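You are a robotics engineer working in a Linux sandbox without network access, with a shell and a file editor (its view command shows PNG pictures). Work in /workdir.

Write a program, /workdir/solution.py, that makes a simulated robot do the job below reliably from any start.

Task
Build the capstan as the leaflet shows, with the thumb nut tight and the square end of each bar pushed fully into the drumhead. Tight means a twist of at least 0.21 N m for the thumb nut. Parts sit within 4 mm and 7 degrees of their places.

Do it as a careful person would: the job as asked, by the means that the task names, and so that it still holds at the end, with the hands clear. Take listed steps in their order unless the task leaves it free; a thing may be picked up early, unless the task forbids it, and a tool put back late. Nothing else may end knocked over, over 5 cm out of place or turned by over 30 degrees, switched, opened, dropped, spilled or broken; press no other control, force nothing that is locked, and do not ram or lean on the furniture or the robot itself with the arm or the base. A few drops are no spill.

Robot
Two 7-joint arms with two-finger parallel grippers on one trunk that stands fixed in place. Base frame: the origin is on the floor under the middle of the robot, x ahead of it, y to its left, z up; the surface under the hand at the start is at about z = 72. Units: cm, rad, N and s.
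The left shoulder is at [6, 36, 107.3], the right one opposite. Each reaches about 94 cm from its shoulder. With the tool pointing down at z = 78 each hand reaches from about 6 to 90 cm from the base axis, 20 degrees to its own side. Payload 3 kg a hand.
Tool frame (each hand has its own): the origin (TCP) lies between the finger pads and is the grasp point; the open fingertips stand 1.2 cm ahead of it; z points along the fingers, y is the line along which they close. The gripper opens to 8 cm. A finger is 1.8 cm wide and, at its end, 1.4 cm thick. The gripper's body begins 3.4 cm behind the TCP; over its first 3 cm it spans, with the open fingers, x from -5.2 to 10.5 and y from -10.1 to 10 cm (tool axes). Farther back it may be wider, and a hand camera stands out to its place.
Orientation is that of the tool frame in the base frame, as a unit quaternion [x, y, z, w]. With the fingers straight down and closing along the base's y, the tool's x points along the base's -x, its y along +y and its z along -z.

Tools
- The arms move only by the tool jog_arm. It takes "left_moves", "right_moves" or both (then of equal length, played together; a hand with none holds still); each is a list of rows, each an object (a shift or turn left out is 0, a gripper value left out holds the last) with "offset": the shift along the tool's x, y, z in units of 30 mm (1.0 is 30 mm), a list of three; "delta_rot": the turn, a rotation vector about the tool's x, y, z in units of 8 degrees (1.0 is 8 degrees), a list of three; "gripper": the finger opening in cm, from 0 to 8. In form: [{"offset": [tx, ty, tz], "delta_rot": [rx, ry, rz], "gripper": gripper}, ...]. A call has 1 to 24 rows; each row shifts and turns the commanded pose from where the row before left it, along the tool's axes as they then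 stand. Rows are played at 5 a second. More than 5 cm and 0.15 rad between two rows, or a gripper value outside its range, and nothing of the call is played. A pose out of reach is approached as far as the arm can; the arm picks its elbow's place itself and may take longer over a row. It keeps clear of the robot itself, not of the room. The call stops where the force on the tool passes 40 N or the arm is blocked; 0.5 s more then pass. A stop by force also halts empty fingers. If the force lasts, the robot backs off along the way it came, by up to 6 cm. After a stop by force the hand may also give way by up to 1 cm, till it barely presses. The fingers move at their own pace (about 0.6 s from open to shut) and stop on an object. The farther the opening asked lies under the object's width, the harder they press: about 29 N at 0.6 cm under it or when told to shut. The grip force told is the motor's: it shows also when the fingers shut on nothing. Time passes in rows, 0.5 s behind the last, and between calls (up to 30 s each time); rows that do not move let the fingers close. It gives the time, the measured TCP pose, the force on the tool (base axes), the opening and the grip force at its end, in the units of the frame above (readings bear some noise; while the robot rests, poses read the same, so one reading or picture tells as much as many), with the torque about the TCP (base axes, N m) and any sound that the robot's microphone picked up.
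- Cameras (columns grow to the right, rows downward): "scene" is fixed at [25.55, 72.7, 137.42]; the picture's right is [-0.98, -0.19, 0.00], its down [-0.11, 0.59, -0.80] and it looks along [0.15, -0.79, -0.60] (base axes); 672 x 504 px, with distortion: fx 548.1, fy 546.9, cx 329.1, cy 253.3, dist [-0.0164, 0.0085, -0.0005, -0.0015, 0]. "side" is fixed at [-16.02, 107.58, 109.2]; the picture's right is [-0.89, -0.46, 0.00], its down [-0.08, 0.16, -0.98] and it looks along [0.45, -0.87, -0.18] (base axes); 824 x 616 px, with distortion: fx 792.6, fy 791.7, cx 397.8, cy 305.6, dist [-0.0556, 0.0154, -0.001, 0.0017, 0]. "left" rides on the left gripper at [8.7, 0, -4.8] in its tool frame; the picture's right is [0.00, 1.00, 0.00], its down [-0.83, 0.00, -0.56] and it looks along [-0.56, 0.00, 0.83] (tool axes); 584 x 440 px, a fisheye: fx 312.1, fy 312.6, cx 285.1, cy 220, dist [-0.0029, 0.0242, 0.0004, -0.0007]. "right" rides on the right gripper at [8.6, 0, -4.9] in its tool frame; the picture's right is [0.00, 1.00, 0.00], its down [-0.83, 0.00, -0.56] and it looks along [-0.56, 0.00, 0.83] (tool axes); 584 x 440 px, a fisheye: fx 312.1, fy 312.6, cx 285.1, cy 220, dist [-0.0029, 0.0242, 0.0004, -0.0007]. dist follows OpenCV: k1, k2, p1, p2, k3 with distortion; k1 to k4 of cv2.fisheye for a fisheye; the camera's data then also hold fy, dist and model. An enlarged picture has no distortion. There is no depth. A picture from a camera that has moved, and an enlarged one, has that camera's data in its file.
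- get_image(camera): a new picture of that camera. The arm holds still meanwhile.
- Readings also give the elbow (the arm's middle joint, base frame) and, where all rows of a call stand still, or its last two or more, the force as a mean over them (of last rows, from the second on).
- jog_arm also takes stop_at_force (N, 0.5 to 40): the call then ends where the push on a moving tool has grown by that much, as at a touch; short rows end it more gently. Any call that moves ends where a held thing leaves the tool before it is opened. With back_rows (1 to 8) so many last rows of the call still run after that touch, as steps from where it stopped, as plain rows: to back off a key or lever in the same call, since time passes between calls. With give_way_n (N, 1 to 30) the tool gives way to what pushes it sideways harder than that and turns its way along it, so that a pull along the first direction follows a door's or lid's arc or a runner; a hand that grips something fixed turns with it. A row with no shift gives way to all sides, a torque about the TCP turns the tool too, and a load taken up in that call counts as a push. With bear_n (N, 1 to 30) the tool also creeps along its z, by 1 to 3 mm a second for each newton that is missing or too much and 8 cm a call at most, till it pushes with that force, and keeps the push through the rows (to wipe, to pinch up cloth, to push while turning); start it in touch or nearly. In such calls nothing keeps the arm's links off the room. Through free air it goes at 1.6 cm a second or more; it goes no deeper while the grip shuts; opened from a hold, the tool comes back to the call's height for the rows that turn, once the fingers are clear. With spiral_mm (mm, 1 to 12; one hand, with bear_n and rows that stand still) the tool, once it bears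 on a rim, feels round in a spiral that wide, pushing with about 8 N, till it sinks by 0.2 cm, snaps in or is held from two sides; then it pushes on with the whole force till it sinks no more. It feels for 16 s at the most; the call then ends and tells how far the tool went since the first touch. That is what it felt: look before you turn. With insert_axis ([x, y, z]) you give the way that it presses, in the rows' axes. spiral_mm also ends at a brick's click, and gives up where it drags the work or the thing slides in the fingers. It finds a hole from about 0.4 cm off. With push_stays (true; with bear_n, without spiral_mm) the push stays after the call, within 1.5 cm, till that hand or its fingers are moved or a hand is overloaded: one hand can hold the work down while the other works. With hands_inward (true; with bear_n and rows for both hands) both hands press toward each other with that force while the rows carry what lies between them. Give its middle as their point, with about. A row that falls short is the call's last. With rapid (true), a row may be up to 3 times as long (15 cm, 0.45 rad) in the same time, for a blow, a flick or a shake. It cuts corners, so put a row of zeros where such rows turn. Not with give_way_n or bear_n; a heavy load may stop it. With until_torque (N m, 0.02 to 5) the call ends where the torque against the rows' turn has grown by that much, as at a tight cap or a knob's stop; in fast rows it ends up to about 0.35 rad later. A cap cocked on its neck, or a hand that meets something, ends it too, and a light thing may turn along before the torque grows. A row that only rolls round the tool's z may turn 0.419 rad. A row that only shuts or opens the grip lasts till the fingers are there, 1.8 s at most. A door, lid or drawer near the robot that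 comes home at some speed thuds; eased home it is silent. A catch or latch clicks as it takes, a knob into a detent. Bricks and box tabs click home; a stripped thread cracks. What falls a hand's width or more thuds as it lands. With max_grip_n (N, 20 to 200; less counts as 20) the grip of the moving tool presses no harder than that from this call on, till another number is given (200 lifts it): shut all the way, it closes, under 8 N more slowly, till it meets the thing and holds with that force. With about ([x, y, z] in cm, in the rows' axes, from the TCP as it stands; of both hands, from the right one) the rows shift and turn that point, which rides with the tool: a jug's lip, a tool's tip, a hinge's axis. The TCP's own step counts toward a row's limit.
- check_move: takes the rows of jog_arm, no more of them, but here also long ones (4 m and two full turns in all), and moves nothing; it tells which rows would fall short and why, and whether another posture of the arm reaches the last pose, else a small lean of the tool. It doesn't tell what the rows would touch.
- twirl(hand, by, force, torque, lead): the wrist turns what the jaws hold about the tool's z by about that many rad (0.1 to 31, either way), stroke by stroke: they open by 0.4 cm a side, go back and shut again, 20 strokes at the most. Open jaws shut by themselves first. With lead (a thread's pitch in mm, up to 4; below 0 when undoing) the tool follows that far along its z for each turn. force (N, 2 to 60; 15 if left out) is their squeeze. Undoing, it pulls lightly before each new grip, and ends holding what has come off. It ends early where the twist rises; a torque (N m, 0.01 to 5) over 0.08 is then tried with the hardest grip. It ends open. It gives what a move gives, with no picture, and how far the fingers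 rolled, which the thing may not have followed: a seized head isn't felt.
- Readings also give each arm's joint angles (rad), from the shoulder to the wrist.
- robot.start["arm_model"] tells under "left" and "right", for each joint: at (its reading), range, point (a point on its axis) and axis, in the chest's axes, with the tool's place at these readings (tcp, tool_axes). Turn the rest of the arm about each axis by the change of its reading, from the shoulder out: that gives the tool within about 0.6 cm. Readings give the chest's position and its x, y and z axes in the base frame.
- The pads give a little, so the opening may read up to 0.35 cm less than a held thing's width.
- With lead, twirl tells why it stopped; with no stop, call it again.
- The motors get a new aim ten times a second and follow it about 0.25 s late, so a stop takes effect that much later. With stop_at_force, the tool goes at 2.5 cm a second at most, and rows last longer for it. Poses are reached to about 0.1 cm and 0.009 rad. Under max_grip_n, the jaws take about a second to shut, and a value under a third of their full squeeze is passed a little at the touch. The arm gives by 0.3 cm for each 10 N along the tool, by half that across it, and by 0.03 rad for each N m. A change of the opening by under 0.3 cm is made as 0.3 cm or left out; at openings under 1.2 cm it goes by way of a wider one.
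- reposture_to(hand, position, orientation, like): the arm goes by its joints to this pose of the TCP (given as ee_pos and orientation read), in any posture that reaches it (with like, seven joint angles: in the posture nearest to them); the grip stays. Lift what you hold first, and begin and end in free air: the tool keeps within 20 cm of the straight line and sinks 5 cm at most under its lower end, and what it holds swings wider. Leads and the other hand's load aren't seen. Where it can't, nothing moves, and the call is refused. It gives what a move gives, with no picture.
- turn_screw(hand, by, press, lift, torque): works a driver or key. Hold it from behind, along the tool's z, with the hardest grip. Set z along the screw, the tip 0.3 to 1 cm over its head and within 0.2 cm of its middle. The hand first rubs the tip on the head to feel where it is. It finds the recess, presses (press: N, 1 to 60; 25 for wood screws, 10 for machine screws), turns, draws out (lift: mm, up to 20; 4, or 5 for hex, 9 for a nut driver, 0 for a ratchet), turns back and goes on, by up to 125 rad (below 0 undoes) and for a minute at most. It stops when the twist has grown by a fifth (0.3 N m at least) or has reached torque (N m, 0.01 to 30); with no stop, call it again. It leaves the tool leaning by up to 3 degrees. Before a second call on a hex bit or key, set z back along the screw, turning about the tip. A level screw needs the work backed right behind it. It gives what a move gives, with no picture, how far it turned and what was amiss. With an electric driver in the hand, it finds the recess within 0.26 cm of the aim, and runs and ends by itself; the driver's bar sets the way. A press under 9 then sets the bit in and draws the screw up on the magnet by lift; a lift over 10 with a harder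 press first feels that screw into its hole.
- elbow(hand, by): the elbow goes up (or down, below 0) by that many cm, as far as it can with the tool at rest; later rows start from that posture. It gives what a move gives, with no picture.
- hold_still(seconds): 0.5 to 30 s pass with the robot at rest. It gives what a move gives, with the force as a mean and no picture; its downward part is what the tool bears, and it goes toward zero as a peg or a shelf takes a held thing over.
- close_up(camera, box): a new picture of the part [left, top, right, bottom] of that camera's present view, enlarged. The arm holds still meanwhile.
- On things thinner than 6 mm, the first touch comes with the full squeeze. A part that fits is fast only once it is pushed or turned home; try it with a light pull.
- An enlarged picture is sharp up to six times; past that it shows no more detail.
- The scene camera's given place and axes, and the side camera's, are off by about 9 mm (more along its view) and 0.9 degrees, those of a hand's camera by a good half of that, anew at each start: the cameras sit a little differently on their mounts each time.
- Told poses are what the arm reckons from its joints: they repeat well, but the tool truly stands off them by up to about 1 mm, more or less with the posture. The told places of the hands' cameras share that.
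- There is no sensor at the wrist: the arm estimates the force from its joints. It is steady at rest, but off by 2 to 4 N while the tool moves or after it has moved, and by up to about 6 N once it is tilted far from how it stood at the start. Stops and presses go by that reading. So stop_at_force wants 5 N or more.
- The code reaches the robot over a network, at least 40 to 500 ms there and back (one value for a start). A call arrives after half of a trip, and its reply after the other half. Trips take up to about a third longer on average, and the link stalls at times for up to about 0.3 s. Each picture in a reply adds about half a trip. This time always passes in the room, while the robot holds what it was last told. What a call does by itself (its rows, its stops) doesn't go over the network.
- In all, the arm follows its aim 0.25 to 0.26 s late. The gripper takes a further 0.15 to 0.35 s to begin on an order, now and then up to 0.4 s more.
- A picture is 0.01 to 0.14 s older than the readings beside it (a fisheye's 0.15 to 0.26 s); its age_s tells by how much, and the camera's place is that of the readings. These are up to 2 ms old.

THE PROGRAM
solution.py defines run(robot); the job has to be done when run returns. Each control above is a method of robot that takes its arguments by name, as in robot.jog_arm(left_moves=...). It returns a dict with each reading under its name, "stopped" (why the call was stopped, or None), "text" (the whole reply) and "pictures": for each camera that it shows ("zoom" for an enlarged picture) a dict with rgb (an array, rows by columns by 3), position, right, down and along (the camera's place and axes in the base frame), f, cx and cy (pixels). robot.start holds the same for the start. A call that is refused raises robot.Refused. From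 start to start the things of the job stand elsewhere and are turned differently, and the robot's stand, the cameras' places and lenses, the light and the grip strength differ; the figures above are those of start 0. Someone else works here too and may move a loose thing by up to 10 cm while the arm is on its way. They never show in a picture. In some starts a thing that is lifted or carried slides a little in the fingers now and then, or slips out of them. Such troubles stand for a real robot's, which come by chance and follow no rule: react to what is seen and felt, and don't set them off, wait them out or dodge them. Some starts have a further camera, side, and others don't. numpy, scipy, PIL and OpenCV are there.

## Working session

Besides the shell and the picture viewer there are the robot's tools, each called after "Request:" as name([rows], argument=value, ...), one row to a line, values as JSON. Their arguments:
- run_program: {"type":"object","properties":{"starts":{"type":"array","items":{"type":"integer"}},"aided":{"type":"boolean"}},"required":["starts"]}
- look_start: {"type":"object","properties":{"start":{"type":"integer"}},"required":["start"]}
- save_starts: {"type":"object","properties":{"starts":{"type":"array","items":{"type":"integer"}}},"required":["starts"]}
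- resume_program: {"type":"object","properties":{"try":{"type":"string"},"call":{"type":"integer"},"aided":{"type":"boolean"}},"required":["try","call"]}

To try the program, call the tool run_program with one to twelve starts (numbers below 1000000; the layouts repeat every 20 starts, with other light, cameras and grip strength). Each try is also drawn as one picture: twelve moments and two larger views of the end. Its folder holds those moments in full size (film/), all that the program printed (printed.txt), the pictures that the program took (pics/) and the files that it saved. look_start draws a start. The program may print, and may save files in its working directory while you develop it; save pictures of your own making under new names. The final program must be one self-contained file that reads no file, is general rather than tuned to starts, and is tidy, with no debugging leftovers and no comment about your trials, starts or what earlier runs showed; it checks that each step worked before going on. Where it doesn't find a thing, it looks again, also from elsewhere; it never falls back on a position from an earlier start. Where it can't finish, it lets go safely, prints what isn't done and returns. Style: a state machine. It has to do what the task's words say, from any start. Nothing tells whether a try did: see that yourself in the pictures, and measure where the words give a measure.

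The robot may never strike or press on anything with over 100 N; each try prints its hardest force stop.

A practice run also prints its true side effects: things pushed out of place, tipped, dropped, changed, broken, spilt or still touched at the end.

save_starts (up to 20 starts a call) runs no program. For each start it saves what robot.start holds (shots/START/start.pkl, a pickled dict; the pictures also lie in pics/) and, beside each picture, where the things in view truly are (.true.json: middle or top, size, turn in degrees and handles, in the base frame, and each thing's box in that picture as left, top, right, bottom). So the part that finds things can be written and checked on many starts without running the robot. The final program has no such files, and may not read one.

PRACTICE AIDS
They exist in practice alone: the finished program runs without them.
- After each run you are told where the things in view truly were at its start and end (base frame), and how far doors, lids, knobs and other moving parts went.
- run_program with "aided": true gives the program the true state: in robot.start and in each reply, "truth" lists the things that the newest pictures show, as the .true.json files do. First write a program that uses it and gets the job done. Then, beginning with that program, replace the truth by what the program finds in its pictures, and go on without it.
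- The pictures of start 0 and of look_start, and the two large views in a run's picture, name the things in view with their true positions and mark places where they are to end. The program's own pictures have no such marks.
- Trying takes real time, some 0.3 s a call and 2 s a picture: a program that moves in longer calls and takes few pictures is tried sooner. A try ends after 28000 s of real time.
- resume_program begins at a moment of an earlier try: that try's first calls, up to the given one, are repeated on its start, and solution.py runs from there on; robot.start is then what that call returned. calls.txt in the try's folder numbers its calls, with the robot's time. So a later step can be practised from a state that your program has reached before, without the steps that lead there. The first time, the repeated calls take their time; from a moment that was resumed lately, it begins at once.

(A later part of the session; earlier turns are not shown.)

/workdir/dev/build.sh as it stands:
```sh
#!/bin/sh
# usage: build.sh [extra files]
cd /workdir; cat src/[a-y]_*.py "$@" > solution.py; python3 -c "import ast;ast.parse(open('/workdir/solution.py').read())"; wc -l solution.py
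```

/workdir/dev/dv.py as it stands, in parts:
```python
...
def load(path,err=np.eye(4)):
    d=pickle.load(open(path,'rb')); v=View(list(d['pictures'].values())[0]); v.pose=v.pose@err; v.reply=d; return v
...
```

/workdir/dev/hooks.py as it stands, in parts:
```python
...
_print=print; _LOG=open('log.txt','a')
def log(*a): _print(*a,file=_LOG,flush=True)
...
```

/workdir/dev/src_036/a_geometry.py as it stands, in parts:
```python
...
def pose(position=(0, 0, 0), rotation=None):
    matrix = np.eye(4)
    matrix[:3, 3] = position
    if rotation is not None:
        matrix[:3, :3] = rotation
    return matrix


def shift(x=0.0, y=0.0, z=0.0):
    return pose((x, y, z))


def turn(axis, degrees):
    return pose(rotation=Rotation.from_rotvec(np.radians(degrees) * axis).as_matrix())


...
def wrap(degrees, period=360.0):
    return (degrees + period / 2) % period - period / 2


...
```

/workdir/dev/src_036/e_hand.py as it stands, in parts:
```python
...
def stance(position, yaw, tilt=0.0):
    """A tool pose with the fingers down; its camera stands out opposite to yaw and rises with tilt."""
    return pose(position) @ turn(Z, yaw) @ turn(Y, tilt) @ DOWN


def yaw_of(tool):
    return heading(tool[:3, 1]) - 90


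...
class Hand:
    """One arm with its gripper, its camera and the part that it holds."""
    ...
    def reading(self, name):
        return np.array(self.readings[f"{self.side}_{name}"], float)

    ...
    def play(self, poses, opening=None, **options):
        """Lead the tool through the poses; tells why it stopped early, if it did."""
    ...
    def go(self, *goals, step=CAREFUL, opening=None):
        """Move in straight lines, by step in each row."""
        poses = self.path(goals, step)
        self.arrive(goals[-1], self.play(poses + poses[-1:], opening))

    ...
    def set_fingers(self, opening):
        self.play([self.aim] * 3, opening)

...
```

```bash
cd /workdir && grep -l -i "twirl" runs/0[0-2]*/printed.txt | tr '\n' ' '; for r in 013 014 015 016 017 018 019 020; do echo "== $r"; grep -i -A2 "twirl" runs/${r}_start0/printed.txt | tail -8 | cut -c1-250; done 2>/dev/null | head -70
```

```text
runs/014_start0/printed.txt runs/016_start0/printed.txt runs/017_start0/printed.txt runs/018_start0/printed.txt runs/022_start0/printed.txt runs/026_start13/printed.txt runs/026_start19/printed.txt == 013
== 014
    t235.9 l twirl 0 {'hand': 'left', 'by': 16, 'force': 25, 'torque': 0.28, 'lead': 1.25} p[48.84  0.14 85.54] a[101.4  -0.5  -0.8] F[ 0.  1. -2.] M[-0.07 -0.1  -0.06] w4.18 j7 -188 
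      TEXT fingers rolled: 16.005 | strokes: 6
twirled [-0.2   0.16  0.33  0.03 -0.03  2.55] {'stopped': None, 't': 235.9, 'stopped in row 4 (left hand)': "the force on the tool changed by as much as was asked; the commanded pose now lies on the row's line, as far along as the tool got", 'fingers
    t292.9 l twirl 0 {'hand': 'left', 'by': 16, 'force': 25, 'torque': 0.28, 'lead': 1.25} p[48.85  0.05 85.39] a[-93.3  -0.3   1.9] F[-1.  2. -3.] M[-0.17 -0.17  0.02] w4.18 j7 -39 the twist at the wrist rose to the torque asked for
      TEXT fingers rolled: 9.669 | strokes: 6 | stopped: the twist at the wrist rose to the torque asked for
twirled [-0.07 -0.01  0.17  0.01  0.02 -0.85] {'stopped': 'the twist at the wrist rose to the torque asked for', 't': 292.9, 'stopped in row 4 (left hand)': "the force on the tool changed by as much as was asked; the commanded pose now lies on the ro
    t294.2 l jog_a 3  p[48.81  0.07 88.41] a[-93.2  -0.3   1.9] F[-0.  2. -4.] M[-0.14 -0.03  0.  ] w4.18 j7 -41 
STATE 294.2
== 015
== 016
      TEXT hardest press of base, trunk or arm so far: 46 N | stops so far: 4 | fingers rolled: 0.593 | strokes: 1
   TRUTH [('umhead', [49.2, 0.7, 82.1], 89.0, 0), ('mb nut', [49.2, 0.7, 84.7], 69.0, 0), ('barrel', [49.2, 0.7, 78.7], -91.0, 0)]
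    t403.4 l twirl 0 {'hand': 'left' 'by': 0.6 'force': 25 'torque': 0.6 'lead': 1.25} p[49.23  0.65 85.44] a[-173.     0.     0.1] F[-1.  2. -3.] M[-0.27 -0.15 -0.14] w4.25 j[-7 31 46 124 -35 39 -110] 
      TEXT hardest press of base, trunk or arm so far: 46 N | stops so far: 4 | fingers rolled: 0.593 | strokes: 1
   TRUTH [('umhead', [49.2, 0.7, 82.1], 89.0, 0), ('mb nut', [49.2, 0.7, 84.7], 69.0, 0), ('barrel', [49.2, 0.7, 78.7], -91.0, 0)]
    t409.8 l twirl 0 {'hand': 'left' 'by': 0.6 'force': 25 'torque': 0.9 'lead': 1.25} p[49.25  0.63 85.46] a[152.7   0.1  -0.2] F[ 1.  1. -2.] M[-0.09 -0.05 -0.04] w4.25 j[-12 34 51 123 -41 42 -141] 
      TEXT hardest press of base, trunk or arm so far: 46 N | stops so far: 4 | fingers rolled: 0.593 | strokes: 1
   TRUTH [('umhead', [49.2, 0.7, 82.1], 89.0, 0), ('mb nut', [49.2, 0.7, 84.7], 69.0, 0), ('barrel', [49.2, 0.7, 78.7], -91.0, 0)]
== 017
    t166.5 l twirl 0 {'hand': 'left' 'by': 16 'force': 25 'torque': 0.1 'lead': 1.25} p[48.9   0.17 86.81] a[-85.1  -1.    0.5] F[-2.  0. -1.] M[-0.06 -0.22 -0.04] w0.02 j[1 26 39 124 -25 39 -28] the jaws are shut, and hold nothing
      TEXT fingers rolled: 0.0 | strokes: 0 | stopped: the jaws are shut, and hold nothing
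   TRUTH [('nut', [48.9, -0.1, 84.7], 48.0), ('rel', [48.9, 0.0, 78.7], -90.0)] grip 0.1
== 018
      TEXT fingers rolled: 2.496 | strokes: 2
   TRUTH [('nut', [48.9, 0.2, 84.8], 106.0, 0), ('rel', [48.9, 0.2, 78.7], -90.0, 0)] grip 0.0
    t398.0 l twirl 0 {'by': 2.5 'force': 20 'torque': 0.1 'lead': 1.25} p[48.83  0.15 85.37] a[99.9 -1.3 -1.3] F[-0.  0. -3.] M[-0.05  0.01 -0.01] w4.18 j[-13 36 54 122 -46 44 -189] 
      TEXT fingers rolled: 2.496 | strokes: 2
   TRUTH [('nut', [48.9, 0.2, 84.8], -36.0, 0), ('rel', [48.9, 0.2, 78.7], -90.0, 0)] grip 0.1
    t422.9 l twirl 0 {'by': 2.5 'force': 20 'torque': 0.1 'lead': 1.25} p[48.87  0.16 85.36] a[137.1  -1.7  -0.2] F[-2.  1.  0.] M[-0.25 -0.16 -0.13] w4.18 j[-8 32 48 123 -40 41 -156] 
      TEXT fingers rolled: 2.496 | strokes: 3
   TRUTH [('nut', [48.9, 0.2, 84.7], -178.0, 0), ('rel', [48.9, 0.2, 78.7], -90.0, 0)] grip 0.0
== 019
== 020
```

```bash
cd /workdir && grep -v "look\|fit#" runs/016_start0/printed.txt | tail -50 | cut -c1-230; echo; grep -v "look\|fit#" runs/018_start0/printed.txt | tail -24 | cut -c1-200
```

```text
    t363.8 r jog_a 4  p[ 48.97 -13.33  90.3 ] a[89.8  0.   0. ] F[ 1.  1. -0.] M[0.08 0.22 0.1 ] w1.85 j[-53 34 80 137 -48 48 -29] 
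    t366.5 r jog_a 13  p[ 43.95 -25.51  95.8 ] a[56.  -0.6 -0.2] F[0. 0. 1.] M[ 0.    0.21 -0.18] w1.85 j[-102 35 115 153 -42 52 -10] stopped in row 7 (right hand): the arm was blocked
the right hand was stopped: stopped in row 7 (right hand): the arm was blocked; the commanded pose is now the measured one
    t368.4 r jog_a 8  p[ 43.23 -27.06  96.17] a[52.  -0.7 -0.2] F[ 1. -0.  0.] M[ 0.06  0.2  -0.24] w1.85 j[-109 35 120 155 -40 52 -9] stopped in row 2 (right hand): the arm was blocked (forearm on something outside)
the right hand was stopped: stopped in row 2 (right hand): the arm was blocked (forearm on something outside); the commanded pose is now the measured one
    t370.3 r jog_a 8  p[ 42.46 -28.8   96.63] a[47.  -0.8 -0.1] F[0. 1. 0.] M[-0.05  0.12 -0.28] w1.85 j[-116 36 124 156 -39 52 -7] stopped in row 3 (right hand): the arm was blocked
the right hand was stopped: stopped in row 3 (right hand): the arm was blocked; the commanded pose is now the measured one
    t372.2 r jog_a 7  p[ 41.59 -30.96  97.24] a[41.1 -1.  -0.1] F[ 1. -0.  1.] M[ 0.22  0.28 -0.05] w1.85 j[-124 37 129 158 -37 53 -5] stopped in row 3 (right hand): the arm was blocked
the right hand was stopped: stopped in row 3 (right hand): the arm was blocked; the commanded pose is now the measured one
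    t375.7 l jog_a 13  p[48.9   0.58 89.13] a[-35.3  -0.1   0.1] F[-2.  1. -3.] M[-0.12 -0.22 -0.08] w4.18 j[5 20 35 125 -18 39 16] 
    t377.3 l jog_a 5  p[48.97  0.63 85.37] a[-35.3  -0.1   0.1] F[-0.  3. -4.] M[-0.21 -0.04  0.15] w4.18 j[7 25 32 125 -22 35 19] 
   TRUTH [('umhead', [49.2, 0.7, 82.1], 89.0, 0), ('mb nut', [49.2, 0.7, 84.7], 70.0, 0), ('barrel', [49.2, 0.7, 78.7], -91.0, 0)]
    t384.3 l twirl 0 {'hand': 'left' 'by': 0.6 'force': 25 'torque': 0.28 'lead': 1.25} p[49.1   0.77 85.37] a[-69.4   0.    0. ] F[-0.  1. -2.] M[-0.15 -0.13 -0.02] w4.2 j[6 25 33 125 -23 35 -14] 
      TEXT hardest press of base, trunk or arm so far: 46 N | stops so far: 4 | fingers rolled: 0.593 | strokes: 1
   TRUTH [('umhead', [49.2, 0.7, 82.1], 89.0, 0), ('mb nut', [49.2, 0.7, 84.7], 69.0, 0), ('barrel', [49.2, 0.7, 78.7], -91.0, 0)]
    t390.6 l twirl 0 {'hand': 'left' 'by': 0.6 'force': 25 'torque': 0.35 'lead': 1.25} p[49.18  0.79 85.41] a[-104.2   -0.1   -0.1] F[-2.  1. -2.] M[-0.11 -0.23 -0.14] w4.22 j[2 27 37 125 -26 36 -47] 
      TEXT hardest press of base, trunk or arm so far: 46 N | stops so far: 4 | fingers rolled: 0.593 | strokes: 1
   TRUTH [('umhead', [49.2, 0.7, 82.1], 89.0, 0), ('mb nut', [49.2, 0.7, 84.7], 69.0, 0), ('barrel', [49.2, 0.7, 78.7], -91.0, 0)]
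    t397.0 l twirl 0 {'hand': 'left' 'by': 0.6 'force': 25 'torque': 0.45 'lead': 1.25} p[49.26  0.76 85.44] a[-138.2   -0.    -0.1] F[-1.  1. -2.] M[-0.18 -0.12  0.06] w4.25 j[-2 28 41 124 -30 38 -78] 
      TEXT hardest press of base, trunk or arm so far: 46 N | stops so far: 4 | fingers rolled: 0.593 | strokes: 1
   TRUTH [('umhead', [49.2, 0.7, 82.1], 89.0, 0), ('mb nut', [49.2, 0.7, 84.7], 69.0, 0), ('barrel', [49.2, 0.7, 78.7], -91.0, 0)]
    t403.4 l twirl 0 {'hand': 'left' 'by': 0.6 'force': 25 'torque': 0.6 'lead': 1.25} p[49.23  0.65 85.44] a[-173.     0.     0.1] F[-1.  2. -3.] M[-0.27 -0.15 -0.14] w4.25 j[-7 31 46 124 -35 39 -110] 
      TEXT hardest press of base, trunk or arm so far: 46 N | stops so far: 4 | fingers rolled: 0.593 | strokes: 1
   TRUTH [('umhead', [49.2, 0.7, 82.1], 89.0, 0), ('mb nut', [49.2, 0.7, 84.7], 69.0, 0), ('barrel', [49.2, 0.7, 78.7], -91.0, 0)]
    t409.8 l twirl 0 {'hand': 'left' 'by': 0.6 'force': 25 'torque': 0.9 'lead': 1.25} p[49.25  0.63 85.46] a[152.7   0.1  -0.2] F[ 1.  1. -2.] M[-0.09 -0.05 -0.04] w4.25 j[-12 34 51 123 -41 42 -141] 
      TEXT hardest press of base, trunk or arm so far: 46 N | stops so far: 4 | fingers rolled: 0.593 | strokes: 1
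   TRUTH [('umhead', [49.2, 0.7, 82.1], 89.0, 0), ('mb nut', [49.2, 0.7, 84.7], 69.0, 0), ('barrel', [49.2, 0.7, 78.7], -91.0, 0)]
    t411.2 l jog_a 3  p[49.21  0.69 91.38] a[152.7   0.   -0.1] F[-1.  2. -3.] M[-0.4  -0.18 -0.09] w4.25 j[-19 28 59 123 -33 47 -146] 

    t436.2 l jog_a 3  p[48.85  0.18 85.38] a[-15.2   0.1   0. ] F[-1.  2. -0.] M[-0.28 -0.05 -0.06] w2.66 j[27 22 12 125 -9 34 31] 
    t437.5 l jog_a 3  p[48.85  0.18 85.38] a[-17.9   0.1   0. ] F[-1.  2. -1.] M[-0.23 -0.09  0.  ] w2.66 j[27 22 13 125 -9 34 28] 
   TRUTH [('nut', [48.8, 0.2, 84.7], 177.0, 0), ('rel', [48.8, 0.2, 78.7], -90.0, 0)] grip 28.7
    t438.9 l jog_a 3  p[48.85  0.17 85.38] a[-20.3   0.1   0. ] F[-2.  2. -3.] M[-0.27 -0.2  -0.1 ] w2.66 j[26 22 13 125 -9 34 26] 
    t440.2 l jog_a 3  p[48.84  0.17 85.38] a[-23.    0.1   0. ] F[ 0.  3. -2.] M[-0.21 -0.04 -0.12] w2.66 j[26 22 14 125 -10 34 24] 
   TRUTH [('nut', [48.8, 0.2, 84.7], 172.0, 0), ('rel', [48.8, 0.2, 78.7], -90.0, 0)] grip 28.9
    t441.6 l jog_a 3  p[48.84  0.17 85.38] a[-25.5   0.1   0. ] F[-1.  1. -2.] M[-0.03 -0.14 -0.02] w2.66 j[25 22 14 125 -10 34 21] 
    t442.9 l jog_a 3  p[48.84  0.17 85.38] a[-27.7   0.1   0. ] F[-1.  1. -1.] M[-0.09 -0.08 -0.06] w2.66 j[25 22 15 125 -10 34 19] 
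   TRUTH [('nut', [48.8, 0.2, 84.7], 167.0, 0), ('rel', [48.8, 0.2, 78.7], -90.0, 0)] grip 28.4
    t444.4 l jog_a 3  p[48.84  0.17 85.38] a[-30.5   0.1   0. ] F[-1.  2. -2.] M[-0.07 -0.1  -0.01] w2.66 j[24 22 15 125 -10 34 17] 
    t445.6 l jog_a 3  p[48.84  0.16 85.38] a[-33.    0.1   0. ] F[ 0.  0. -1.] M[-0.06  0.   -0.07] w2.66 j[24 22 16 125 -11 34 14] 
   TRUTH [('nut', [48.8, 0.2, 84.7], 162.0, 0), ('rel', [48.8, 0.2, 78.7], -90.0, 0)] grip 28.9
    t447.1 l jog_a 3  p[48.84  0.16 85.38] a[-35.6   0.1   0. ] F[ 0.  1. -3.] M[-0.08 -0.12  0.01] w2.66 j[23 22 16 125 -11 34 12] 
    t448.3 l jog_a 3  p[48.84  0.16 85.38] a[-37.7   0.1   0. ] F[-2.  2. -4.] M[-0.12 -0.24  0.03] w2.66 j[23 22 16 125 -11 34 10] 
   TRUTH [('nut', [48.8, 0.2, 84.7], 157.0, 0), ('rel', [48.8, 0.2, 78.7], -90.0, 0)] grip 29.2
    t449.8 l jog_a 3  p[48.84  0.16 85.38] a[-40.3   0.1   0. ] F[-2.  2. -3.] M[-0.28 -0.04 -0.05] w2.66 j[23 22 17 125 -12 34 8] 
    t451.0 l jog_a 3  p[48.84  0.16 85.38] a[-42.6   0.1   0. ] F[-0.  2. -2.] M[-0.2  -0.09  0.15] w2.66 j[22 22 17 125 -12 34 6] 
   TRUTH [('nut', [48.8, 0.2, 84.7], 153.0, 0), ('rel', [48.8, 0.2, 78.7], -90.0, 0)] grip 28.6
    t452.4 l jog_a 3  p[48.83  0.16 85.38] a[-44.9   0.1  -0.1] F[-2.  3. -2.] M[-0.36 -0.03 -0.06] w2.66 j[22 22 18 125 -12 34 3] 
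    t453.7 l jog_a 3  p[48.83  0.15 85.38] a[-47.6   0.    0. ] F[-2.  3. -3.] M[-0.42 -0.13  0.16] w2.66 j[21 23 18 125 -12 34 1] 
   TRUTH [('nut', [48.8, 0.2, 84.7], 148.0, 0), ('rel', [48.8, 0.2, 78.7], -90.0, 0)] grip 28.8
    t455.4 l jog_a 2  p[48.83  0.15 85.38] a[-47.6   0.    0. ] F[-1.  3. -4.] M[-0.37 -0.21 -0.09] w4.18 j[21 23 18 125 -12 34 1] 
   TRUTH [('nut', [48.8, 0.2, 84.7], 148.0, 0), ('rel', [48.8, 0.2, 78.7], -90.0, 0)] grip 0.0
    t456.8 l jog_a 3  p[48.86  0.22 94.37] a[-47.6   0.   -0.1] F[-1. -0. -1.] M[-0.01 -0.22 -0.17] w4.18 j[19 12 21 124 -6 45 -3] 
```

```bash
cd /workdir && cat > dev/xnut.py <<'EOF'

def run(robot):
    class Fake: 
        start={**robot.start,'arm_model':_pk.load(open('/workdir/runs/036_start49/state_406.pkl','rb'))['arm'],'pictures':{s:dict(rgb=np.zeros((2,2,3)),right=X,down=Y,along=Z,position=X,f=1,cx=1,cy=1) for s in('left','right')}}
    h=Hand(Fake,dict(robot.start),'left'); h.robot=robot
    def truth():
        r=robot.get_image(camera='left')
        t=r['truth']; t=t['things'] if isinstance(t,dict) else t
        return [(x['name'][-3:],x['centre'],x['yaw'])+tuple((k,v) for k,v in x.items() if k not in('name','centre','yaw','size','tilt','foot_top_z','box')) for x in t if x['name'][-3:] in('nut','rel')]
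    def still(s=2):
        r=robot.hold_still(seconds=s); return r['left_moment'],r['left_ft_force'],r['left_gripper_force'],r['left_grip_width']
    _print(truth())
    for i in range(4): log(still())
    base=stance((58.96,-9.93,85.3),0)
    def at(yaw): return stance((58.96,-9.93,85.3),yaw)
    h.go(*[at(104+a) for a in range(30,181,30)],step=4.5)
    yaw=284
    for i in range(3): log('open',still())
    h.set_fingers(0)
    for i in range(3): log('shut',still(),truth())
    for k in range(45):
        yaw-=6 if k<12 or k>30 else 4
        h.go(at(yaw)); log('STEP',yaw,round(yaw_of(h.pose)%360,1),still(),truth())
    h.set_fingers(4.2); log('open',still(),truth())
EOF
ls runs/036_start49/state_40*; dev/build.sh dev/hooks.py dev/xnut.py
```

```text
runs/036_start49/state_406.pkl
2234 solution.py
```

Request:
resume_program(try="036_start49", call=408, aided=true)

```text
start 49: the program crashed; ended at 1165 s after 141 calls; force stops 0; side effects: capstan nut is still touched; picture: runs/037_start49/film.png
truly, at the start (base frame, cm): capstan whelp middle [65.5, 8.5, 75.8], turned -90.0 degrees; capstan whelp middle [65.5, 14.0, 75.8], turned -90.0 degrees; capstan whelp middle [59.5, 8.5, 75.8], turned -90.0 degrees; capstan whelp middle [59.5, 14.0, 75.8], turned -90.0 degrees; capstan whelp middle [53.5, 8.5, 75.8], turned -90.0 degrees; capstan whelp middle [53.5, 14.0, 75.8], turned -90.0 degrees; drumhead middle [44.1, -18.8, 74.5], turned 97.0 degrees; capstan bar middle [66.5, -34.0, 74.1], turned -90.0 degrees; capstan bar middle [62.3, -34.0, 74.1], turned -90.0 degrees; capstan bar middle [58.1, -34.0, 74.1], turned -90.0 degrees; capstan bar middle [53.9, -34.0, 74.1], turned -90.0 degrees; capstan bar middle [49.7, -34.0,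 74.1], turned -90.0 degrees; capstan bar middle [45.5, -34.0, 74.1], turned -90.0 degrees; thumb nut middle [38.3, -1.6, 73.2], turned 122.0 degrees; capstan barrel middle [59.0, -10.0, 78.7], turned -90.0 degrees; capstan board middle [56.0, -10.0, 72.9], turned -90.0 degrees
truly, at the end (base frame, cm): capstan whelp middle [61.8, -9.5, 77.4], turned 6.0 degrees; capstan whelp middle [57.3, -7.4, 77.4], turned 126.0 degrees; capstan whelp middle [57.8, -12.4, 77.4], turned -114.0 degrees; capstan whelp middle [60.6, -12.1, 77.4], turned -54.0 degrees; capstan whelp middle [56.0, -10.1, 77.4], turned -174.0 degrees; capstan whelp middle [60.2, -7.1, 77.4], turned 65.0 degrees; drumhead middle [59.0, -9.8, 82.1], turned 65.0 degrees; capstan bar middle [66.5, -34.0, 74.1], turned -90.0 degrees; capstan bar middle [62.3, -34.0, 74.1], turned -90.0 degrees; capstan bar middle [58.1, -34.0, 74.1], turned -90.0 degrees; capstan bar middle [53.9, -34.0, 74.1], turned -90.0 degrees; capstan bar middle [49.7, -34.0, 74.1], turned -90.0 degrees; capstan bar middle [45.5, -34.0, 74.1], turned -90.0 degrees; thumb nut middle [58.9, -9.8, 84.7], turned 115.0 degrees; capstan barrel middle [58.9, -9.8, 78.7], turned -114.0 degrees; capstan board middle [56.0, -10.0, 72.9], turned -90.0 degrees
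[('nut', [59.0, -9.9, 84.7], -61.0), ('rel', [59.0, -9.9, 78.7], -90.0)]
Traceback (most recent call last):
  File "solution.py", line 2233, in run
    h.go(at(yaw)); log('STEP',yaw,round(yaw_of(h.pose)%360,1),still(),truth())
    ~~~~^^^^^^^^^
  File "solution.py", line 907, in go
    self.arrive(goals[-1], self.play(poses + poses[-1:], opening))
    ~~~~~~~~~~~^^^^^^^^^^^^^^^^^^^^^^^^^^^^^^^^^^^^^^^^^^^^^^^^^^^
  File "solution.py", line 902, in arrive
    raise Trouble(f"the {self.side} hand falls short of its goal")
<run_path>.Trouble: the left hand falls short of its goal
```

```bash
cd /workdir; grep -v "^    t\|TEXT" runs/037_start49/log.txt | cut -c1-200; grep "^    t" runs/037_start49/log.txt | tail -8 | cut -c1-200
```

```text
([0.03, 0.2, -0.16], [0.3, 1.3, 0.2], 0.1, 4.18)
([0.02, 0.21, -0.16], [0.4, 1.4, 0.3], 0.1, 4.18)
([0.03, 0.2, -0.16], [0.3, 1.3, 0.1], 0.0, 4.18)
([0.02, 0.21, -0.16], [0.3, 1.4, 0.2], 0.0, 4.18)
open ([-0.02, 0.18, -0.14], [-0.2, 0.0, -1.2], 0.0, 4.18)
open ([-0.01, 0.19, -0.14], [0.0, -0.1, -1.1], 0.0, 4.18)
open ([-0.01, 0.19, -0.14], [-0.1, 0.0, -1.2], 0.0, 4.18)
shut ([-0.01, 0.24, -0.13], [-2.1, -0.4, -0.7], 36.4, 2.66) [('nut', [59.0, -9.9, 84.7], -61.0), ('rel', [59.0, -9.9, 78.7], -90.0)]
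shut ([-0.03, 0.25, -0.12], [-1.7, -0.3, -0.7], 36.6, 2.66) [('nut', [59.0, -9.9, 84.7], -61.0), ('rel', [59.0, -9.9, 78.7], -90.0)]
shut ([-0.01, 0.23, -0.13], [-1.6, -0.5, -0.5], 36.2, 2.66) [('nut', [59.0, -9.9, 84.7], -61.0), ('rel', [59.0, -9.9, 78.7], -90.0)]
STEP 278 277.9 ([-0.13, 0.33, -0.06], [-1.6, 2.5, 1.0], 35.8, 2.66) [('nut', [59.0, -9.9, 84.7], -67.0), ('rel', [59.0, -9.9, 78.7], -90.0)]
STEP 272 272.3 ([-0.21, 0.31, -0.02], [-1.3, 3.9, 2.1], 35.7, 2.66) [('nut', [59.0, -9.9, 84.7], -72.0), ('rel', [59.0, -9.9, 78.7], -90.0)]
STEP 266 266.0 ([-0.29, 0.3, -0.06], [-1.7, 3.9, 2.7], 35.8, 2.66) [('nut', [59.0, -10.0, 84.7], -79.0), ('rel', [59.0, -10.0, 78.7], -90.0)]
STEP 260 260.0 ([-0.19, 0.12, 0.07], [-1.5, 4.1, 1.5], 36.1, 2.66) [('nut', [59.0, -10.0, 84.7], -85.0), ('rel', [59.0, -10.0, 78.7], -90.0)]
STEP 254 254.2 ([-0.14, 0.28, 0.01], [2.2, 1.9, 0.3], 36.4, 2.66) [('nut', [59.0, -10.0, 84.7], -90.0), ('rel', [59.0, -10.0, 78.7], -90.0)]
STEP 248 248.0 ([-0.19, 0.05, -0.04], [1.4, 3.1, 0.0], 36.2, 2.66) [('nut', [59.0, -10.0, 84.7], -97.0), ('rel', [59.0, -10.0, 78.7], -90.0)]
STEP 242 242.3 ([-0.06, 0.24, -0.05], [4.4, 2.7, -0.4], 36.6, 2.66) [('nut', [59.0, -10.0, 84.7], -102.0), ('rel', [59.0, -10.0, 78.7], -90.0)]
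STEP 236 236.2 ([-0.18, 0.0, -0.01], [2.8, 3.9, 1.6], 35.7, 2.66) [('nut', [59.0, -10.0, 84.7], -108.0), ('rel', [59.0, -10.0, 78.7], -90.0)]
STEP 230 230.2 ([-0.19, 0.18, -0.09], [5.3, 4.2, 3.4], 36.5, 2.66) [('nut', [58.9, -10.0, 84.7], -115.0), ('rel', [58.9, -10.0, 78.7], -90.0)]
STEP 224 224.0 ([-0.15, 0.18, -0.13], [3.9, 3.6, 1.3], 36.1, 2.66) [('nut', [58.9, -10.0, 84.7], -121.0), ('rel', [58.9, -10.0, 78.7], -90.0)]
STEP 218 218.0 ([0.05, 0.14, -0.09], [6.3, 0.4, 1.1], 35.5, 2.66) [('nut', [58.9, -10.0, 84.7], -127.0), ('rel', [58.9, -10.0, 78.7], -90.0)]
STEP 212 211.9 ([-0.32, -0.09, -0.12], [3.3, 3.0, 1.4], 36.1, 2.66) [('nut', [58.9, -10.0, 84.7], -133.0), ('rel', [58.9, -10.0, 78.7], -90.0)]
STEP 208 207.8 ([-0.07, 0.26, -0.1], [5.0, 0.9, 0.3], 36.3, 2.66) [('nut', [58.9, -10.0, 84.7], -137.0), ('rel', [58.9, -10.0, 78.7], -90.0)]
STEP 204 204.0 ([-0.01, 0.31, -0.13], [4.9, -0.2, 0.4], 36.0, 2.66) [('nut', [58.8, -10.0, 84.7], -141.0), ('rel', [58.8, -10.0, 78.7], -90.0)]
STEP 200 200.0 ([-0.05, 0.35, 0.02], [6.6, -0.4, -0.4], 35.9, 2.66) [('nut', [58.8, -10.0, 84.7], -145.0), ('rel', [58.8, -10.0, 78.7], -90.0)]
STEP 196 196.0 ([-0.11, 0.1, -0.06], [2.6, -0.9, -3.3], 36.2, 2.66) [('nut', [58.8, -10.0, 84.7], -149.0), ('rel', [58.8, -10.0, 78.7], -90.0)]
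STEP 192 191.9 ([0.03, 0.25, -0.06], [-0.3, 0.6, -2.5], 35.8, 2.66) [('nut', [58.8, -10.0, 84.7], -153.0), ('rel', [58.8, -10.0, 78.7], -90.0)]
STEP 188 187.9 ([-0.2, 0.24, -0.12], [-0.5, 1.6, -2.5], 35.9, 2.66) [('nut', [58.8, -10.0, 84.7], -157.0), ('rel', [58.8, -10.0, 78.7], -90.0)]
STEP 184 183.8 ([-0.06, 0.23, -0.14], [-0.3, -0.4, -2.6], 35.8, 2.66) [('nut', [58.8, -10.0, 84.7], -161.0), ('rel', [58.8, -10.0, 78.7], -90.0)]
STEP 180 179.8 ([-0.14, 0.4, -0.13], [0.9, 0.6, -2.4], 35.8, 2.66) [('nut', [58.8, -10.0, 84.7], -165.0), ('rel', [58.8, -10.0, 78.7], -90.0)]
STEP 176 175.9 ([-0.25, 0.32, -0.12], [-1.3, -0.3, -2.1], 36.2, 2.66) [('nut', [58.8, -10.0, 84.7], -169.0), ('rel', [58.8, -10.0, 78.7], -90.0)]
STEP 172 172.3 ([-0.34, 0.31, -0.05], [-1.5, 0.1, -4.9], 35.9, 2.66) [('nut', [58.8, -9.9, 84.7], -172.0), ('rel', [58.8, -9.9, 78.7], -90.0)]
STEP 168 168.1 ([-0.11, 0.19, 0.03], [-2.0, -1.5, -6.0], 36.2, 2.66) [('nut', [58.8, -9.9, 84.7], -177.0), ('rel', [58.8, -9.9, 78.7], -90.0)]
STEP 164 163.8 ([-0.18, 0.22, -0.02], [-0.3, -2.8, -3.6], 36.0, 2.66) [('nut', [58.8, -9.9, 84.7], 179.0), ('rel', [58.8, -9.9, 78.8], -90.0)]
STEP 160 160.0 ([-0.27, 0.26, 0.0], [-1.7, 0.9, -3.2], 35.8, 2.66) [('nut', [58.8, -9.9, 84.7], 175.0), ('rel', [58.8, -9.9, 78.7], -90.0)]
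STEP 156 156.1 ([-0.33, 0.22, -0.08], [-3.0, 0.4, -4.1], 35.9, 2.66) [('nut', [58.8, -9.9, 84.7], 171.0), ('rel', [58.8, -9.9, 78.7], -90.0)]
STEP 152 151.9 ([-0.07, 0.32, -0.04], [-1.1, -1.2, -5.2], 36.0, 2.66) [('nut', [58.8, -9.9, 84.7], 167.0), ('rel', [58.8, -9.9, 78.7], -90.0)]
STEP 148 148.2 ([-0.18, 0.08, 0.01], [-2.1, 0.8, -4.3], 35.9, 2.66) [('nut', [58.9, -9.9, 84.7], 163.0), ('rel', [58.9, -9.9, 78.7], -90.0)]
STEP 144 144.0 ([-0.1, 0.07, -0.09], [-3.5, -1.5, -4.4], 35.8, 2.66) [('nut', [58.9, -9.9, 84.7], 159.0), ('rel', [58.9, -9.9, 78.7], -90.0)]
STEP 140 139.9 ([-0.07, 0.28, -0.02], [-2.0, -2.1, -5.5], 35.7, 2.66) [('nut', [58.9, -9.8, 84.7], 155.0), ('rel', [58.9, -9.8, 78.7], -90.0)]
STEP 136 136.1 ([-0.13, 0.15, 0.03], [-0.5, 1.2, -10.2], 35.5, 2.66) [('nut', [58.9, -9.8, 84.7], 151.0), ('rel', [58.9, -9.8, 78.7], -90.0)]
STEP 130 130.1 ([-0.03, 0.11, -0.01], [1.7, 1.5, -7.4], 36.2, 2.66) [('nut', [59.0, -9.8, 84.7], 146.0), ('rel', [59.0, -9.8, 78.7], -93.0)]
STEP 124 124.1 ([-0.03, -0.05, -0.16], [-1.1, 0.6, -7.4], 36.1, 2.66) [('nut', [58.9, -9.8, 84.7], 140.0), ('rel', [58.9, -9.8, 78.7], -97.0)]
STEP 118 118.2 ([0.11, 0.1, -0.09], [2.4, 0.1, -6.5], 36.5, 2.66) [('nut', [59.0, -9.8, 84.7], 135.0), ('rel', [59.0, -9.8, 78.7], -100.0)]
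STEP 112 112.2 ([0.06, 0.2, -0.11], [-2.6, -0.3, -4.6], 35.9, 2.66) [('nut', [58.9, -9.8, 84.7], 129.0), ('rel', [58.9, -9.8, 78.7], -103.0)]
STEP 106 106.3 ([-0.07, 0.34, -0.07], [2.1, 2.0, -4.3], 36.8, 2.66) [('nut', [59.0, -9.8, 84.7], 124.0), ('rel', [59.0, -9.8, 78.7], -108.0)]
STEP 100 100.2 ([-0.31, 0.43, 0.02], [-1.7, 2.7, -2.5], 35.7, 2.68) [('nut', [58.9, -9.9, 84.7], 119.0), ('rel', [58.9, -9.9, 78.7], -110.0)]
STEP 94 94.1 ([-0.12, 0.08, 0.03], [-0.1, 0.4, -3.1], 36.2, 2.68) [('nut', [59.0, -9.8, 84.7], 115.0), ('rel', [59.0, -9.8, 78.7], -114.0)]
STEP 88 88.2 ([-0.22, 0.18, -0.08], [0.2, 1.8, -1.1], 36.0, 2.72) [('nut', [59.0, -9.8, 84.7], 115.0), ('rel', [59.0, -9.8, 78.7], -114.0)]
STEP 82 82.0 ([-0.09, 0.16, -0.22], [-1.0, 1.5, 1.2], 36.0, 2.72) [('nut', [59.0, -9.8, 84.7], 115.0), ('rel', [59.0, -9.8, 78.7], -114.0)]
STEP 76 76.4 ([-0.19, 0.34, -0.23], [0.7, 3.7, 3.8], 36.7, 2.7) [('nut', [58.9, -9.8, 84.7], 115.0), ('rel', [58.9, -9.8, 78.7], -114.0)]
    t1133.4 #38 l jog_a 3  p[58.94 -9.95 85.34] a[112.2   0.    0. ] F[-1.  0. -5.] M[ 0.04  0.21 -0.01] w2.66 j[7 52 43 88 -40 56 -186] 
    t1137.8 #39 l jog_a 3  p[59.03 -9.86 85.35] a[106.3   0.1  -0.1] F[ 1.  2. -4.] M[-0.08  0.38 -0.06] w2.66 j[7 52 44 88 -41 57 -191] 
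    t1142.3 #40 l jog_a 3  p[ 58.88 -10.    85.37] a[100.2   0.    0. ] F[-2.  3. -3.] M[-0.28  0.38  0.13] w2.68 j[6 53 45 88 -42 57 -197] 
    t1146.7 #41 l jog_a 3  p[59.   -9.92 85.43] a[94.1  0.   0. ] F[-1. -0. -4.] M[-0.11 -0.05  0.09] w2.68 j[6 53 45 88 -43 58 -202] 
    t1151.2 #42 l jog_a 3  p[58.99 -9.96 85.46] a[88.2 -0.1  0.1] F[ 1.  2. -2.] M[-0.21  0.22  0.06] w2.72 j[5 54 46 88 -43 58 -208] 
    t1156.4 #43 l jog_a 3  p[58.95 -9.94 85.45] a[82.  -0.2 -0.1] F[-0.  1.  1.] M[-0.07  0.12 -0.06] w2.72 j[-3 63 61 87 -59 66 -208] 
    t1160.8 #44 l jog_a 3  p[58.91 -9.97 85.46] a[76.4  0.  -0.2] F[-2.  5.  3.] M[-0.16  0.2  -0.25] w2.7 j[-10 84 83 85 -83 83 -209] 
    t1165.1 #45 l jog_a 3  p[58.92 -9.97 85.46] a[76.4  0.  -0.2] F[-1.  2.  3.] M[-0.12  0.07 -0.27] w2.7 j[-10 91 89 85 -91 90 -209] 
```

```bash
cd /workdir && cat > dev/xnut.py <<'EOF'

def run(robot):
    class Fake: 
        start={**robot.start,'arm_model':_pk.load(open('/workdir/runs/036_start49/state_406.pkl','rb'))['arm'],'pictures':{s:dict(rgb=np.zeros((2,2,3)),right=X,down=Y,along=Z,position=X,f=1,cx=1,cy=1) for s in('left','right')}}
    h=Hand(Fake,dict(robot.start),'left'); h.robot=robot
    def truth():
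        r=robot.get_image(camera='left')
        t=r['truth']; t=t['things'] if isinstance(t,dict) else t
        d={x['name'][-3:]:x for x in t}
        return d['nut']['yaw'],d['rel']['yaw'],d['nut']['centre']
    def at(yaw,z=85.3): return stance((58.96,-9.95,z),yaw)
    h.go(*[at(104+a) for a in range(30,211,30)],step=4.5)
    def trial(T,rate,total,z=85.3,phase=0,**k):
        nut=truth()[0]
        yaw=-25+wrap(nut+15+phase+25,30)
        h.go(at(yaw,z),step=4.5); h.set_fingers(0); w=h.opening; m0=h.reading('moment')[2]
        n=int(total/rate)
        poses=[h.aim@turn(Z,rate*i)@shift(z=rate*i*0.125/360) for i in range(n+1)]
        st=h.play(poses,until_torque=T,**k)
        log('TRIAL T',T,'rate',rate,k,'phase',phase,'w',w,h.opening,'rolled',round(wrap(yaw-yaw_of(h.pose)),1),'M',m0,h.reading('moment')[2],'Fz',h.reading('ft_force')[2],'z',h.pose[2,3],'nut',nut,'->',truth(),(st or '')[:70])
        h.set_fingers(4.0)
    for T,rate in((0.06,2),(0.1,2),(0.1,4),(0.15,2),(0.1,2),(0.1,2),(0.1,2)):
        if -178<truth()[0]<0: trial(T,rate,40 )
    for T in (0.1,0.15,0.15,0.2,0.2,0.25,0.25,0.3,0.3,0.35,0.4,0.5): trial(T,2,40)
    for T in (0.2,0.25,0.3,0.35,0.4): trial(T,2,40,phase=15)
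    for T in (0.25,0.3,0.35,0.4,0.5): trial(T,8,64)
    for T in (0.25,0.3,0.35,0.4,0.5): trial(T,4,48,bear_n=6)
EOF
dev/build.sh dev/hooks.py dev/xnut.py
```

```text
2237 solution.py
```

Request:
resume_program(try="036_start49", call=408, aided=true)

```text
start 49: the program ran to its end; ended at 1193 s after 201 calls; force stops 0; side effects: none; picture: runs/038_start49/film.png
truly, at the start (base frame, cm): capstan whelp middle [65.5, 8.5, 75.8], turned -90.0 degrees; capstan whelp middle [65.5, 14.0, 75.8], turned -90.0 degrees; capstan whelp middle [59.5, 8.5, 75.8], turned -90.0 degrees; capstan whelp middle [59.5, 14.0, 75.8], turned -90.0 degrees; capstan whelp middle [53.5, 8.5, 75.8], turned -90.0 degrees; capstan whelp middle [53.5, 14.0, 75.8], turned -90.0 degrees; drumhead middle [44.1, -18.8, 74.5], turned 97.0 degrees; capstan bar middle [66.5, -34.0, 74.1], turned -90.0 degrees; capstan bar middle [62.3, -34.0, 74.1], turned -90.0 degrees; capstan bar middle [58.1, -34.0, 74.1], turned -90.0 degrees; capstan bar middle [53.9, -34.0, 74.1], turned -90.0 degrees; capstan bar middle [49.7, -34.0, 74.1], turned -90.0 degrees; capstan bar middle [45.5, -34.0, 74.1], turned -90.0 degrees; thumb nut middle [38.3, -1.6, 73.2], turned 122.0 degrees; capstan barrel middle [59.0, -10.0, 78.7], turned -90.0 degrees; capstan board middle [56.0, -10.0, 72.9], turned -90.0 degrees
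truly, at the end (base frame, cm): capstan whelp middle [61.5, -8.5, 77.4], turned 30.0 degrees; capstan whelp middle [56.5, -8.4, 77.4], turned 150.0 degrees; capstan whelp middle [59.0, -12.8, 77.4], turned -90.0 degrees; capstan whelp middle [56.4, -11.3, 77.4], turned -150.0 degrees; capstan whelp middle [59.0, -7.0, 77.4], turned 90.0 degrees; drumhead middle [59.0, -9.9, 82.1], turned 90.0 degrees; capstan bar middle [66.5, -34.0, 74.1], turned -90.0 degrees; capstan bar middle [62.3, -34.0, 74.1], turned -90.0 degrees; capstan bar middle [58.1, -34.0, 74.1], turned -90.0 degrees; capstan bar middle [53.9, -34.0, 74.1], turned -90.0 degrees; capstan bar middle [49.7, -34.0, 74.1], turned -90.0 degrees; capstan bar middle [45.5, -34.0, 74.1], turned -90.0 degrees; thumb nut middle [59.0, -9.9, 84.7], turned 137.0 degrees; capstan barrel middle [59.0, -9.9, 78.7], turned -90.0 degrees; capstan board middle [56.0, -10.0, 72.9], turned -90.0 degrees; capstan leaflet middle [85.4, -17.6, 85.3], turned -90.0 degrees
```

```bash
cd /workdir && grep "TRIAL" runs/038_start49/log.txt | cut -c1-220
```

```text
TRIAL T 0.06 rate 2 {} phase 0 w 2.66 2.66 rolled 40.1 M 0.0 -0.14 Fz -0.9 z 85.24 nut -61.0 -> (-101.0, -90.0, [59.0, -9.9, 84.7]) 
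TRIAL T 0.1 rate 2 {} phase 0 w 2.66 2.66 rolled 2.2 M -0.07 -0.03 Fz -1.4 z 85.36 nut -101.0 -> (-103.0, -90.0, [59.0, -9.9, 84.7]) stopped in row 3 (left hand): the torque grew by the amount asked; the
TRIAL T 0.1 rate 4 {} phase 0 w 2.66 2.66 rolled 15.9 M 0.0 -0.04 Fz 0.8 z 85.24 nut -103.0 -> (-119.0, -90.0, [59.0, -9.9, 84.7]) stopped in row 5 (left hand): the torque grew by the amount asked; the
TRIAL T 0.15 rate 2 {} phase 0 w 2.66 2.66 rolled 39.9 M -0.03 0.05 Fz 0.9 z 85.28 nut -119.0 -> (-158.0, -90.0, [59.0, -9.9, 84.7]) 
TRIAL T 0.1 rate 2 {} phase 0 w 2.66 2.66 rolled 21.5 M -0.16 -0.01 Fz 1.5 z 85.24 nut -158.0 -> (-180.0, -90.0, [59.0, -9.9, 84.7]) stopped in row 12 (left hand): the torque grew by the amount asked; th
TRIAL T 0.1 rate 2 {} phase 0 w 2.66 2.66 rolled 6.0 M -0.13 -0.01 Fz -0.5 z 85.27 nut -180.0 -> (174.0, -90.0, [59.0, -9.9, 84.7]) stopped in row 4 (left hand): the torque grew by the amount asked; the
TRIAL T 0.15 rate 2 {} phase 0 w 2.66 2.66 rolled 36.0 M 0.01 -0.24 Fz 1.5 z 85.27 nut 174.0 -> (140.0, -90.0, [59.0, -9.9, 84.7]) stopped in row 19 (left hand): the torque grew by the amount asked; th
TRIAL T 0.15 rate 2 {} phase 0 w 2.66 2.66 rolled 0.5 M -0.11 -0.18 Fz 1.7 z 85.34 nut 140.0 -> (140.0, -90.0, [59.0, -9.9, 84.7]) stopped in row 2 (left hand): the torque grew by the amount asked; the
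TRIAL T 0.2 rate 2 {} phase 0 w 2.66 2.66 rolled 0.2 M -0.07 -0.13 Fz 2.1 z 85.34 nut 140.0 -> (140.0, -90.0, [59.0, -9.9, 84.7]) stopped in row 2 (left hand): the torque grew by the amount asked; the
TRIAL T 0.2 rate 2 {} phase 0 w 2.66 2.66 rolled 0.5 M -0.1 -0.14 Fz 2.4 z 85.34 nut 140.0 -> (140.0, -90.0, [59.0, -9.9, 84.7]) stopped in row 2 (left hand): the torque grew by the amount asked; the
TRIAL T 0.25 rate 2 {} phase 0 w 2.66 2.66 rolled 0.7 M -0.02 -0.27 Fz 1.0 z 85.34 nut 140.0 -> (140.0, -90.0, [59.0, -9.9, 84.7]) stopped in row 2 (left hand): the torque grew by the amount asked; the
TRIAL T 0.25 rate 2 {} phase 0 w 2.66 2.66 rolled 0.5 M -0.11 -0.17 Fz 0.9 z 85.34 nut 140.0 -> (140.0, -90.0, [59.0, -9.9, 84.7]) stopped in row 2 (left hand): the torque grew by the amount asked; the
TRIAL T 0.3 rate 2 {} phase 0 w 2.66 2.66 rolled 1.6 M -0.21 -0.23 Fz 0.8 z 85.35 nut 140.0 -> (140.0, -90.0, [59.0, -9.9, 84.7]) stopped in row 3 (left hand): the torque grew by the amount asked; the
TRIAL T 0.3 rate 2 {} phase 0 w 2.66 2.66 rolled 1.5 M -0.1 -0.13 Fz -0.6 z 85.31 nut 140.0 -> (140.0, -90.0, [59.0, -9.9, 84.7]) stopped in row 3 (left hand): the torque grew by the amount asked; the
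TRIAL T 0.35 rate 2 {} phase 0 w 2.66 2.66 rolled 2.0 M 0.06 0.03 Fz 0.0 z 85.3 nut 140.0 -> (140.0, -90.0, [59.0, -9.9, 84.7]) stopped in row 3 (left hand): the torque grew by the amount asked; the
TRIAL T 0.4 rate 2 {} phase 0 w 2.66 2.72 rolled 39.2 M 0.01 0.09 Fz 0.8 z 85.31 nut 140.0 -> (139.0, -90.0, [59.0, -9.9, 84.7]) 
TRIAL T 0.5 rate 2 {} phase 0 w 2.66 2.66 rolled 2.6 M -0.08 -0.05 Fz 0.4 z 85.29 nut 139.0 -> (139.0, -90.0, [59.0, -9.9, 84.7]) stopped in row 3 (left hand): the torque grew by the amount asked; the
TRIAL T 0.2 rate 2 {} phase 15 w 2.74 2.68 rolled 40.1 M 0.07 0.02 Fz 0.4 z 85.24 nut 139.0 -> (138.0, -90.0, [59.0, -9.9, 84.7]) 
TRIAL T 0.25 rate 2 {} phase 15 w 2.74 2.72 rolled 4.6 M -0.19 -0.18 Fz 1.8 z 85.28 nut 138.0 -> (138.0, -90.0, [59.0, -9.9, 84.7]) stopped in row 3 (left hand): the torque grew by the amount asked; the
TRIAL T 0.3 rate 2 {} phase 15 w 2.74 2.66 rolled 16.5 M -0.08 -0.01 Fz 0.1 z 85.27 nut 138.0 -> (138.0, -90.0, [59.0, -9.9, 84.7]) stopped in row 10 (left hand): the torque grew by the amount asked; th
TRIAL T 0.35 rate 2 {} phase 15 w 2.74 2.66 rolled 17.0 M 0.04 -0.01 Fz 0.6 z 85.32 nut 138.0 -> (138.0, -90.0, [59.0, -9.9, 84.7]) stopped in row 11 (left hand): the torque grew by the amount asked; th
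TRIAL T 0.4 rate 2 {} phase 15 w 2.74 2.68 rolled 39.8 M 0.01 -0.12 Fz 0.5 z 85.28 nut 138.0 -> (138.0, -90.0, [59.0, -9.9, 84.7]) 
TRIAL T 0.25 rate 8 {} phase 0 w 2.66 2.66 rolled 1.2 M -0.03 -0.06 Fz 2.1 z 85.29 nut 138.0 -> (138.0, -90.0, [59.0, -9.9, 84.7]) stopped in row 2 (left hand): the torque grew by the amount asked; the
TRIAL T 0.3 rate 8 {} phase 0 w 2.66 2.66 rolled 1.8 M 0.01 -0.12 Fz 1.2 z 85.29 nut 138.0 -> (138.0, -90.0, [59.0, -9.9, 84.7]) stopped in row 2 (left hand): the torque grew by the amount asked; the
TRIAL T 0.35 rate 8 {} phase 0 w 2.66 2.68 rolled 2.9 M -0.11 0.3 Fz 0.8 z 85.3 nut 138.0 -> (138.0, -90.0, [59.0, -9.9, 84.7]) stopped in row 2 (left hand): the torque grew by the amount asked; the
TRIAL T 0.4 rate 8 {} phase 0 w 2.66 2.68 rolled 3.1 M -0.07 -0.04 Fz 0.0 z 85.29 nut 138.0 -> (137.0, -90.0, [59.0, -9.9, 84.7]) stopped in row 2 (left hand): the torque grew by the amount asked; the
TRIAL T 0.5 rate 8 {} phase 0 w 2.66 2.68 rolled 3.7 M -0.07 -0.1 Fz 2.1 z 85.29 nut 137.0 -> (137.0, -90.0, [59.0, -9.9, 84.7]) stopped in row 2 (left hand): the torque grew by the amount asked; the
TRIAL T 0.25 rate 4 {'bear_n': 6} phase 0 w 2.66 2.66 rolled 0.8 M -0.34 -0.2 Fz 1.4 z 85.27 nut 137.0 -> (137.0, -90.0, [59.0, -9.9, 84.7]) stopped in row 2 (left hand): the torque grew by the amount asked; the
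TRIAL T 0.3 rate 4 {'bear_n': 6} phase 0 w 2.66 2.66 rolled 1.4 M -0.19 -0.06 Fz -0.5 z 85.27 nut 137.0 -> (137.0, -90.0, [59.0, -9.9, 84.7]) stopped in row 2 (left hand): the torque grew by the amount asked; the
TRIAL T 0.35 rate 4 {'bear_n': 6} phase 0 w 2.66 2.66 rolled 1.4 M -0.1 -0.22 Fz 1.7 z 85.28 nut 137.0 -> (137.0, -90.0, [59.0, -9.9, 84.7]) stopped in row 2 (left hand): the torque grew by the amount asked; the
TRIAL T 0.4 rate 4 {'bear_n': 6} phase 0 w 2.66 2.66 rolled 2.1 M -0.18 -0.02 Fz -0.2 z 85.24 nut 137.0 -> (137.0, -90.0, [59.0, -9.9, 84.7]) stopped in row 2 (left hand): the torque grew by the amount asked; the
TRIAL T 0.5 rate 4 {'bear_n': 6} phase 0 w 2.66 2.68 rolled 34.7 M -0.27 -0.1 Fz 0.3 z 85.15 nut 137.0 -> (137.0, -90.0, [59.0, -9.9, 84.7]) stopped in row 11 (left hand): the torque grew by the amount asked; th
```

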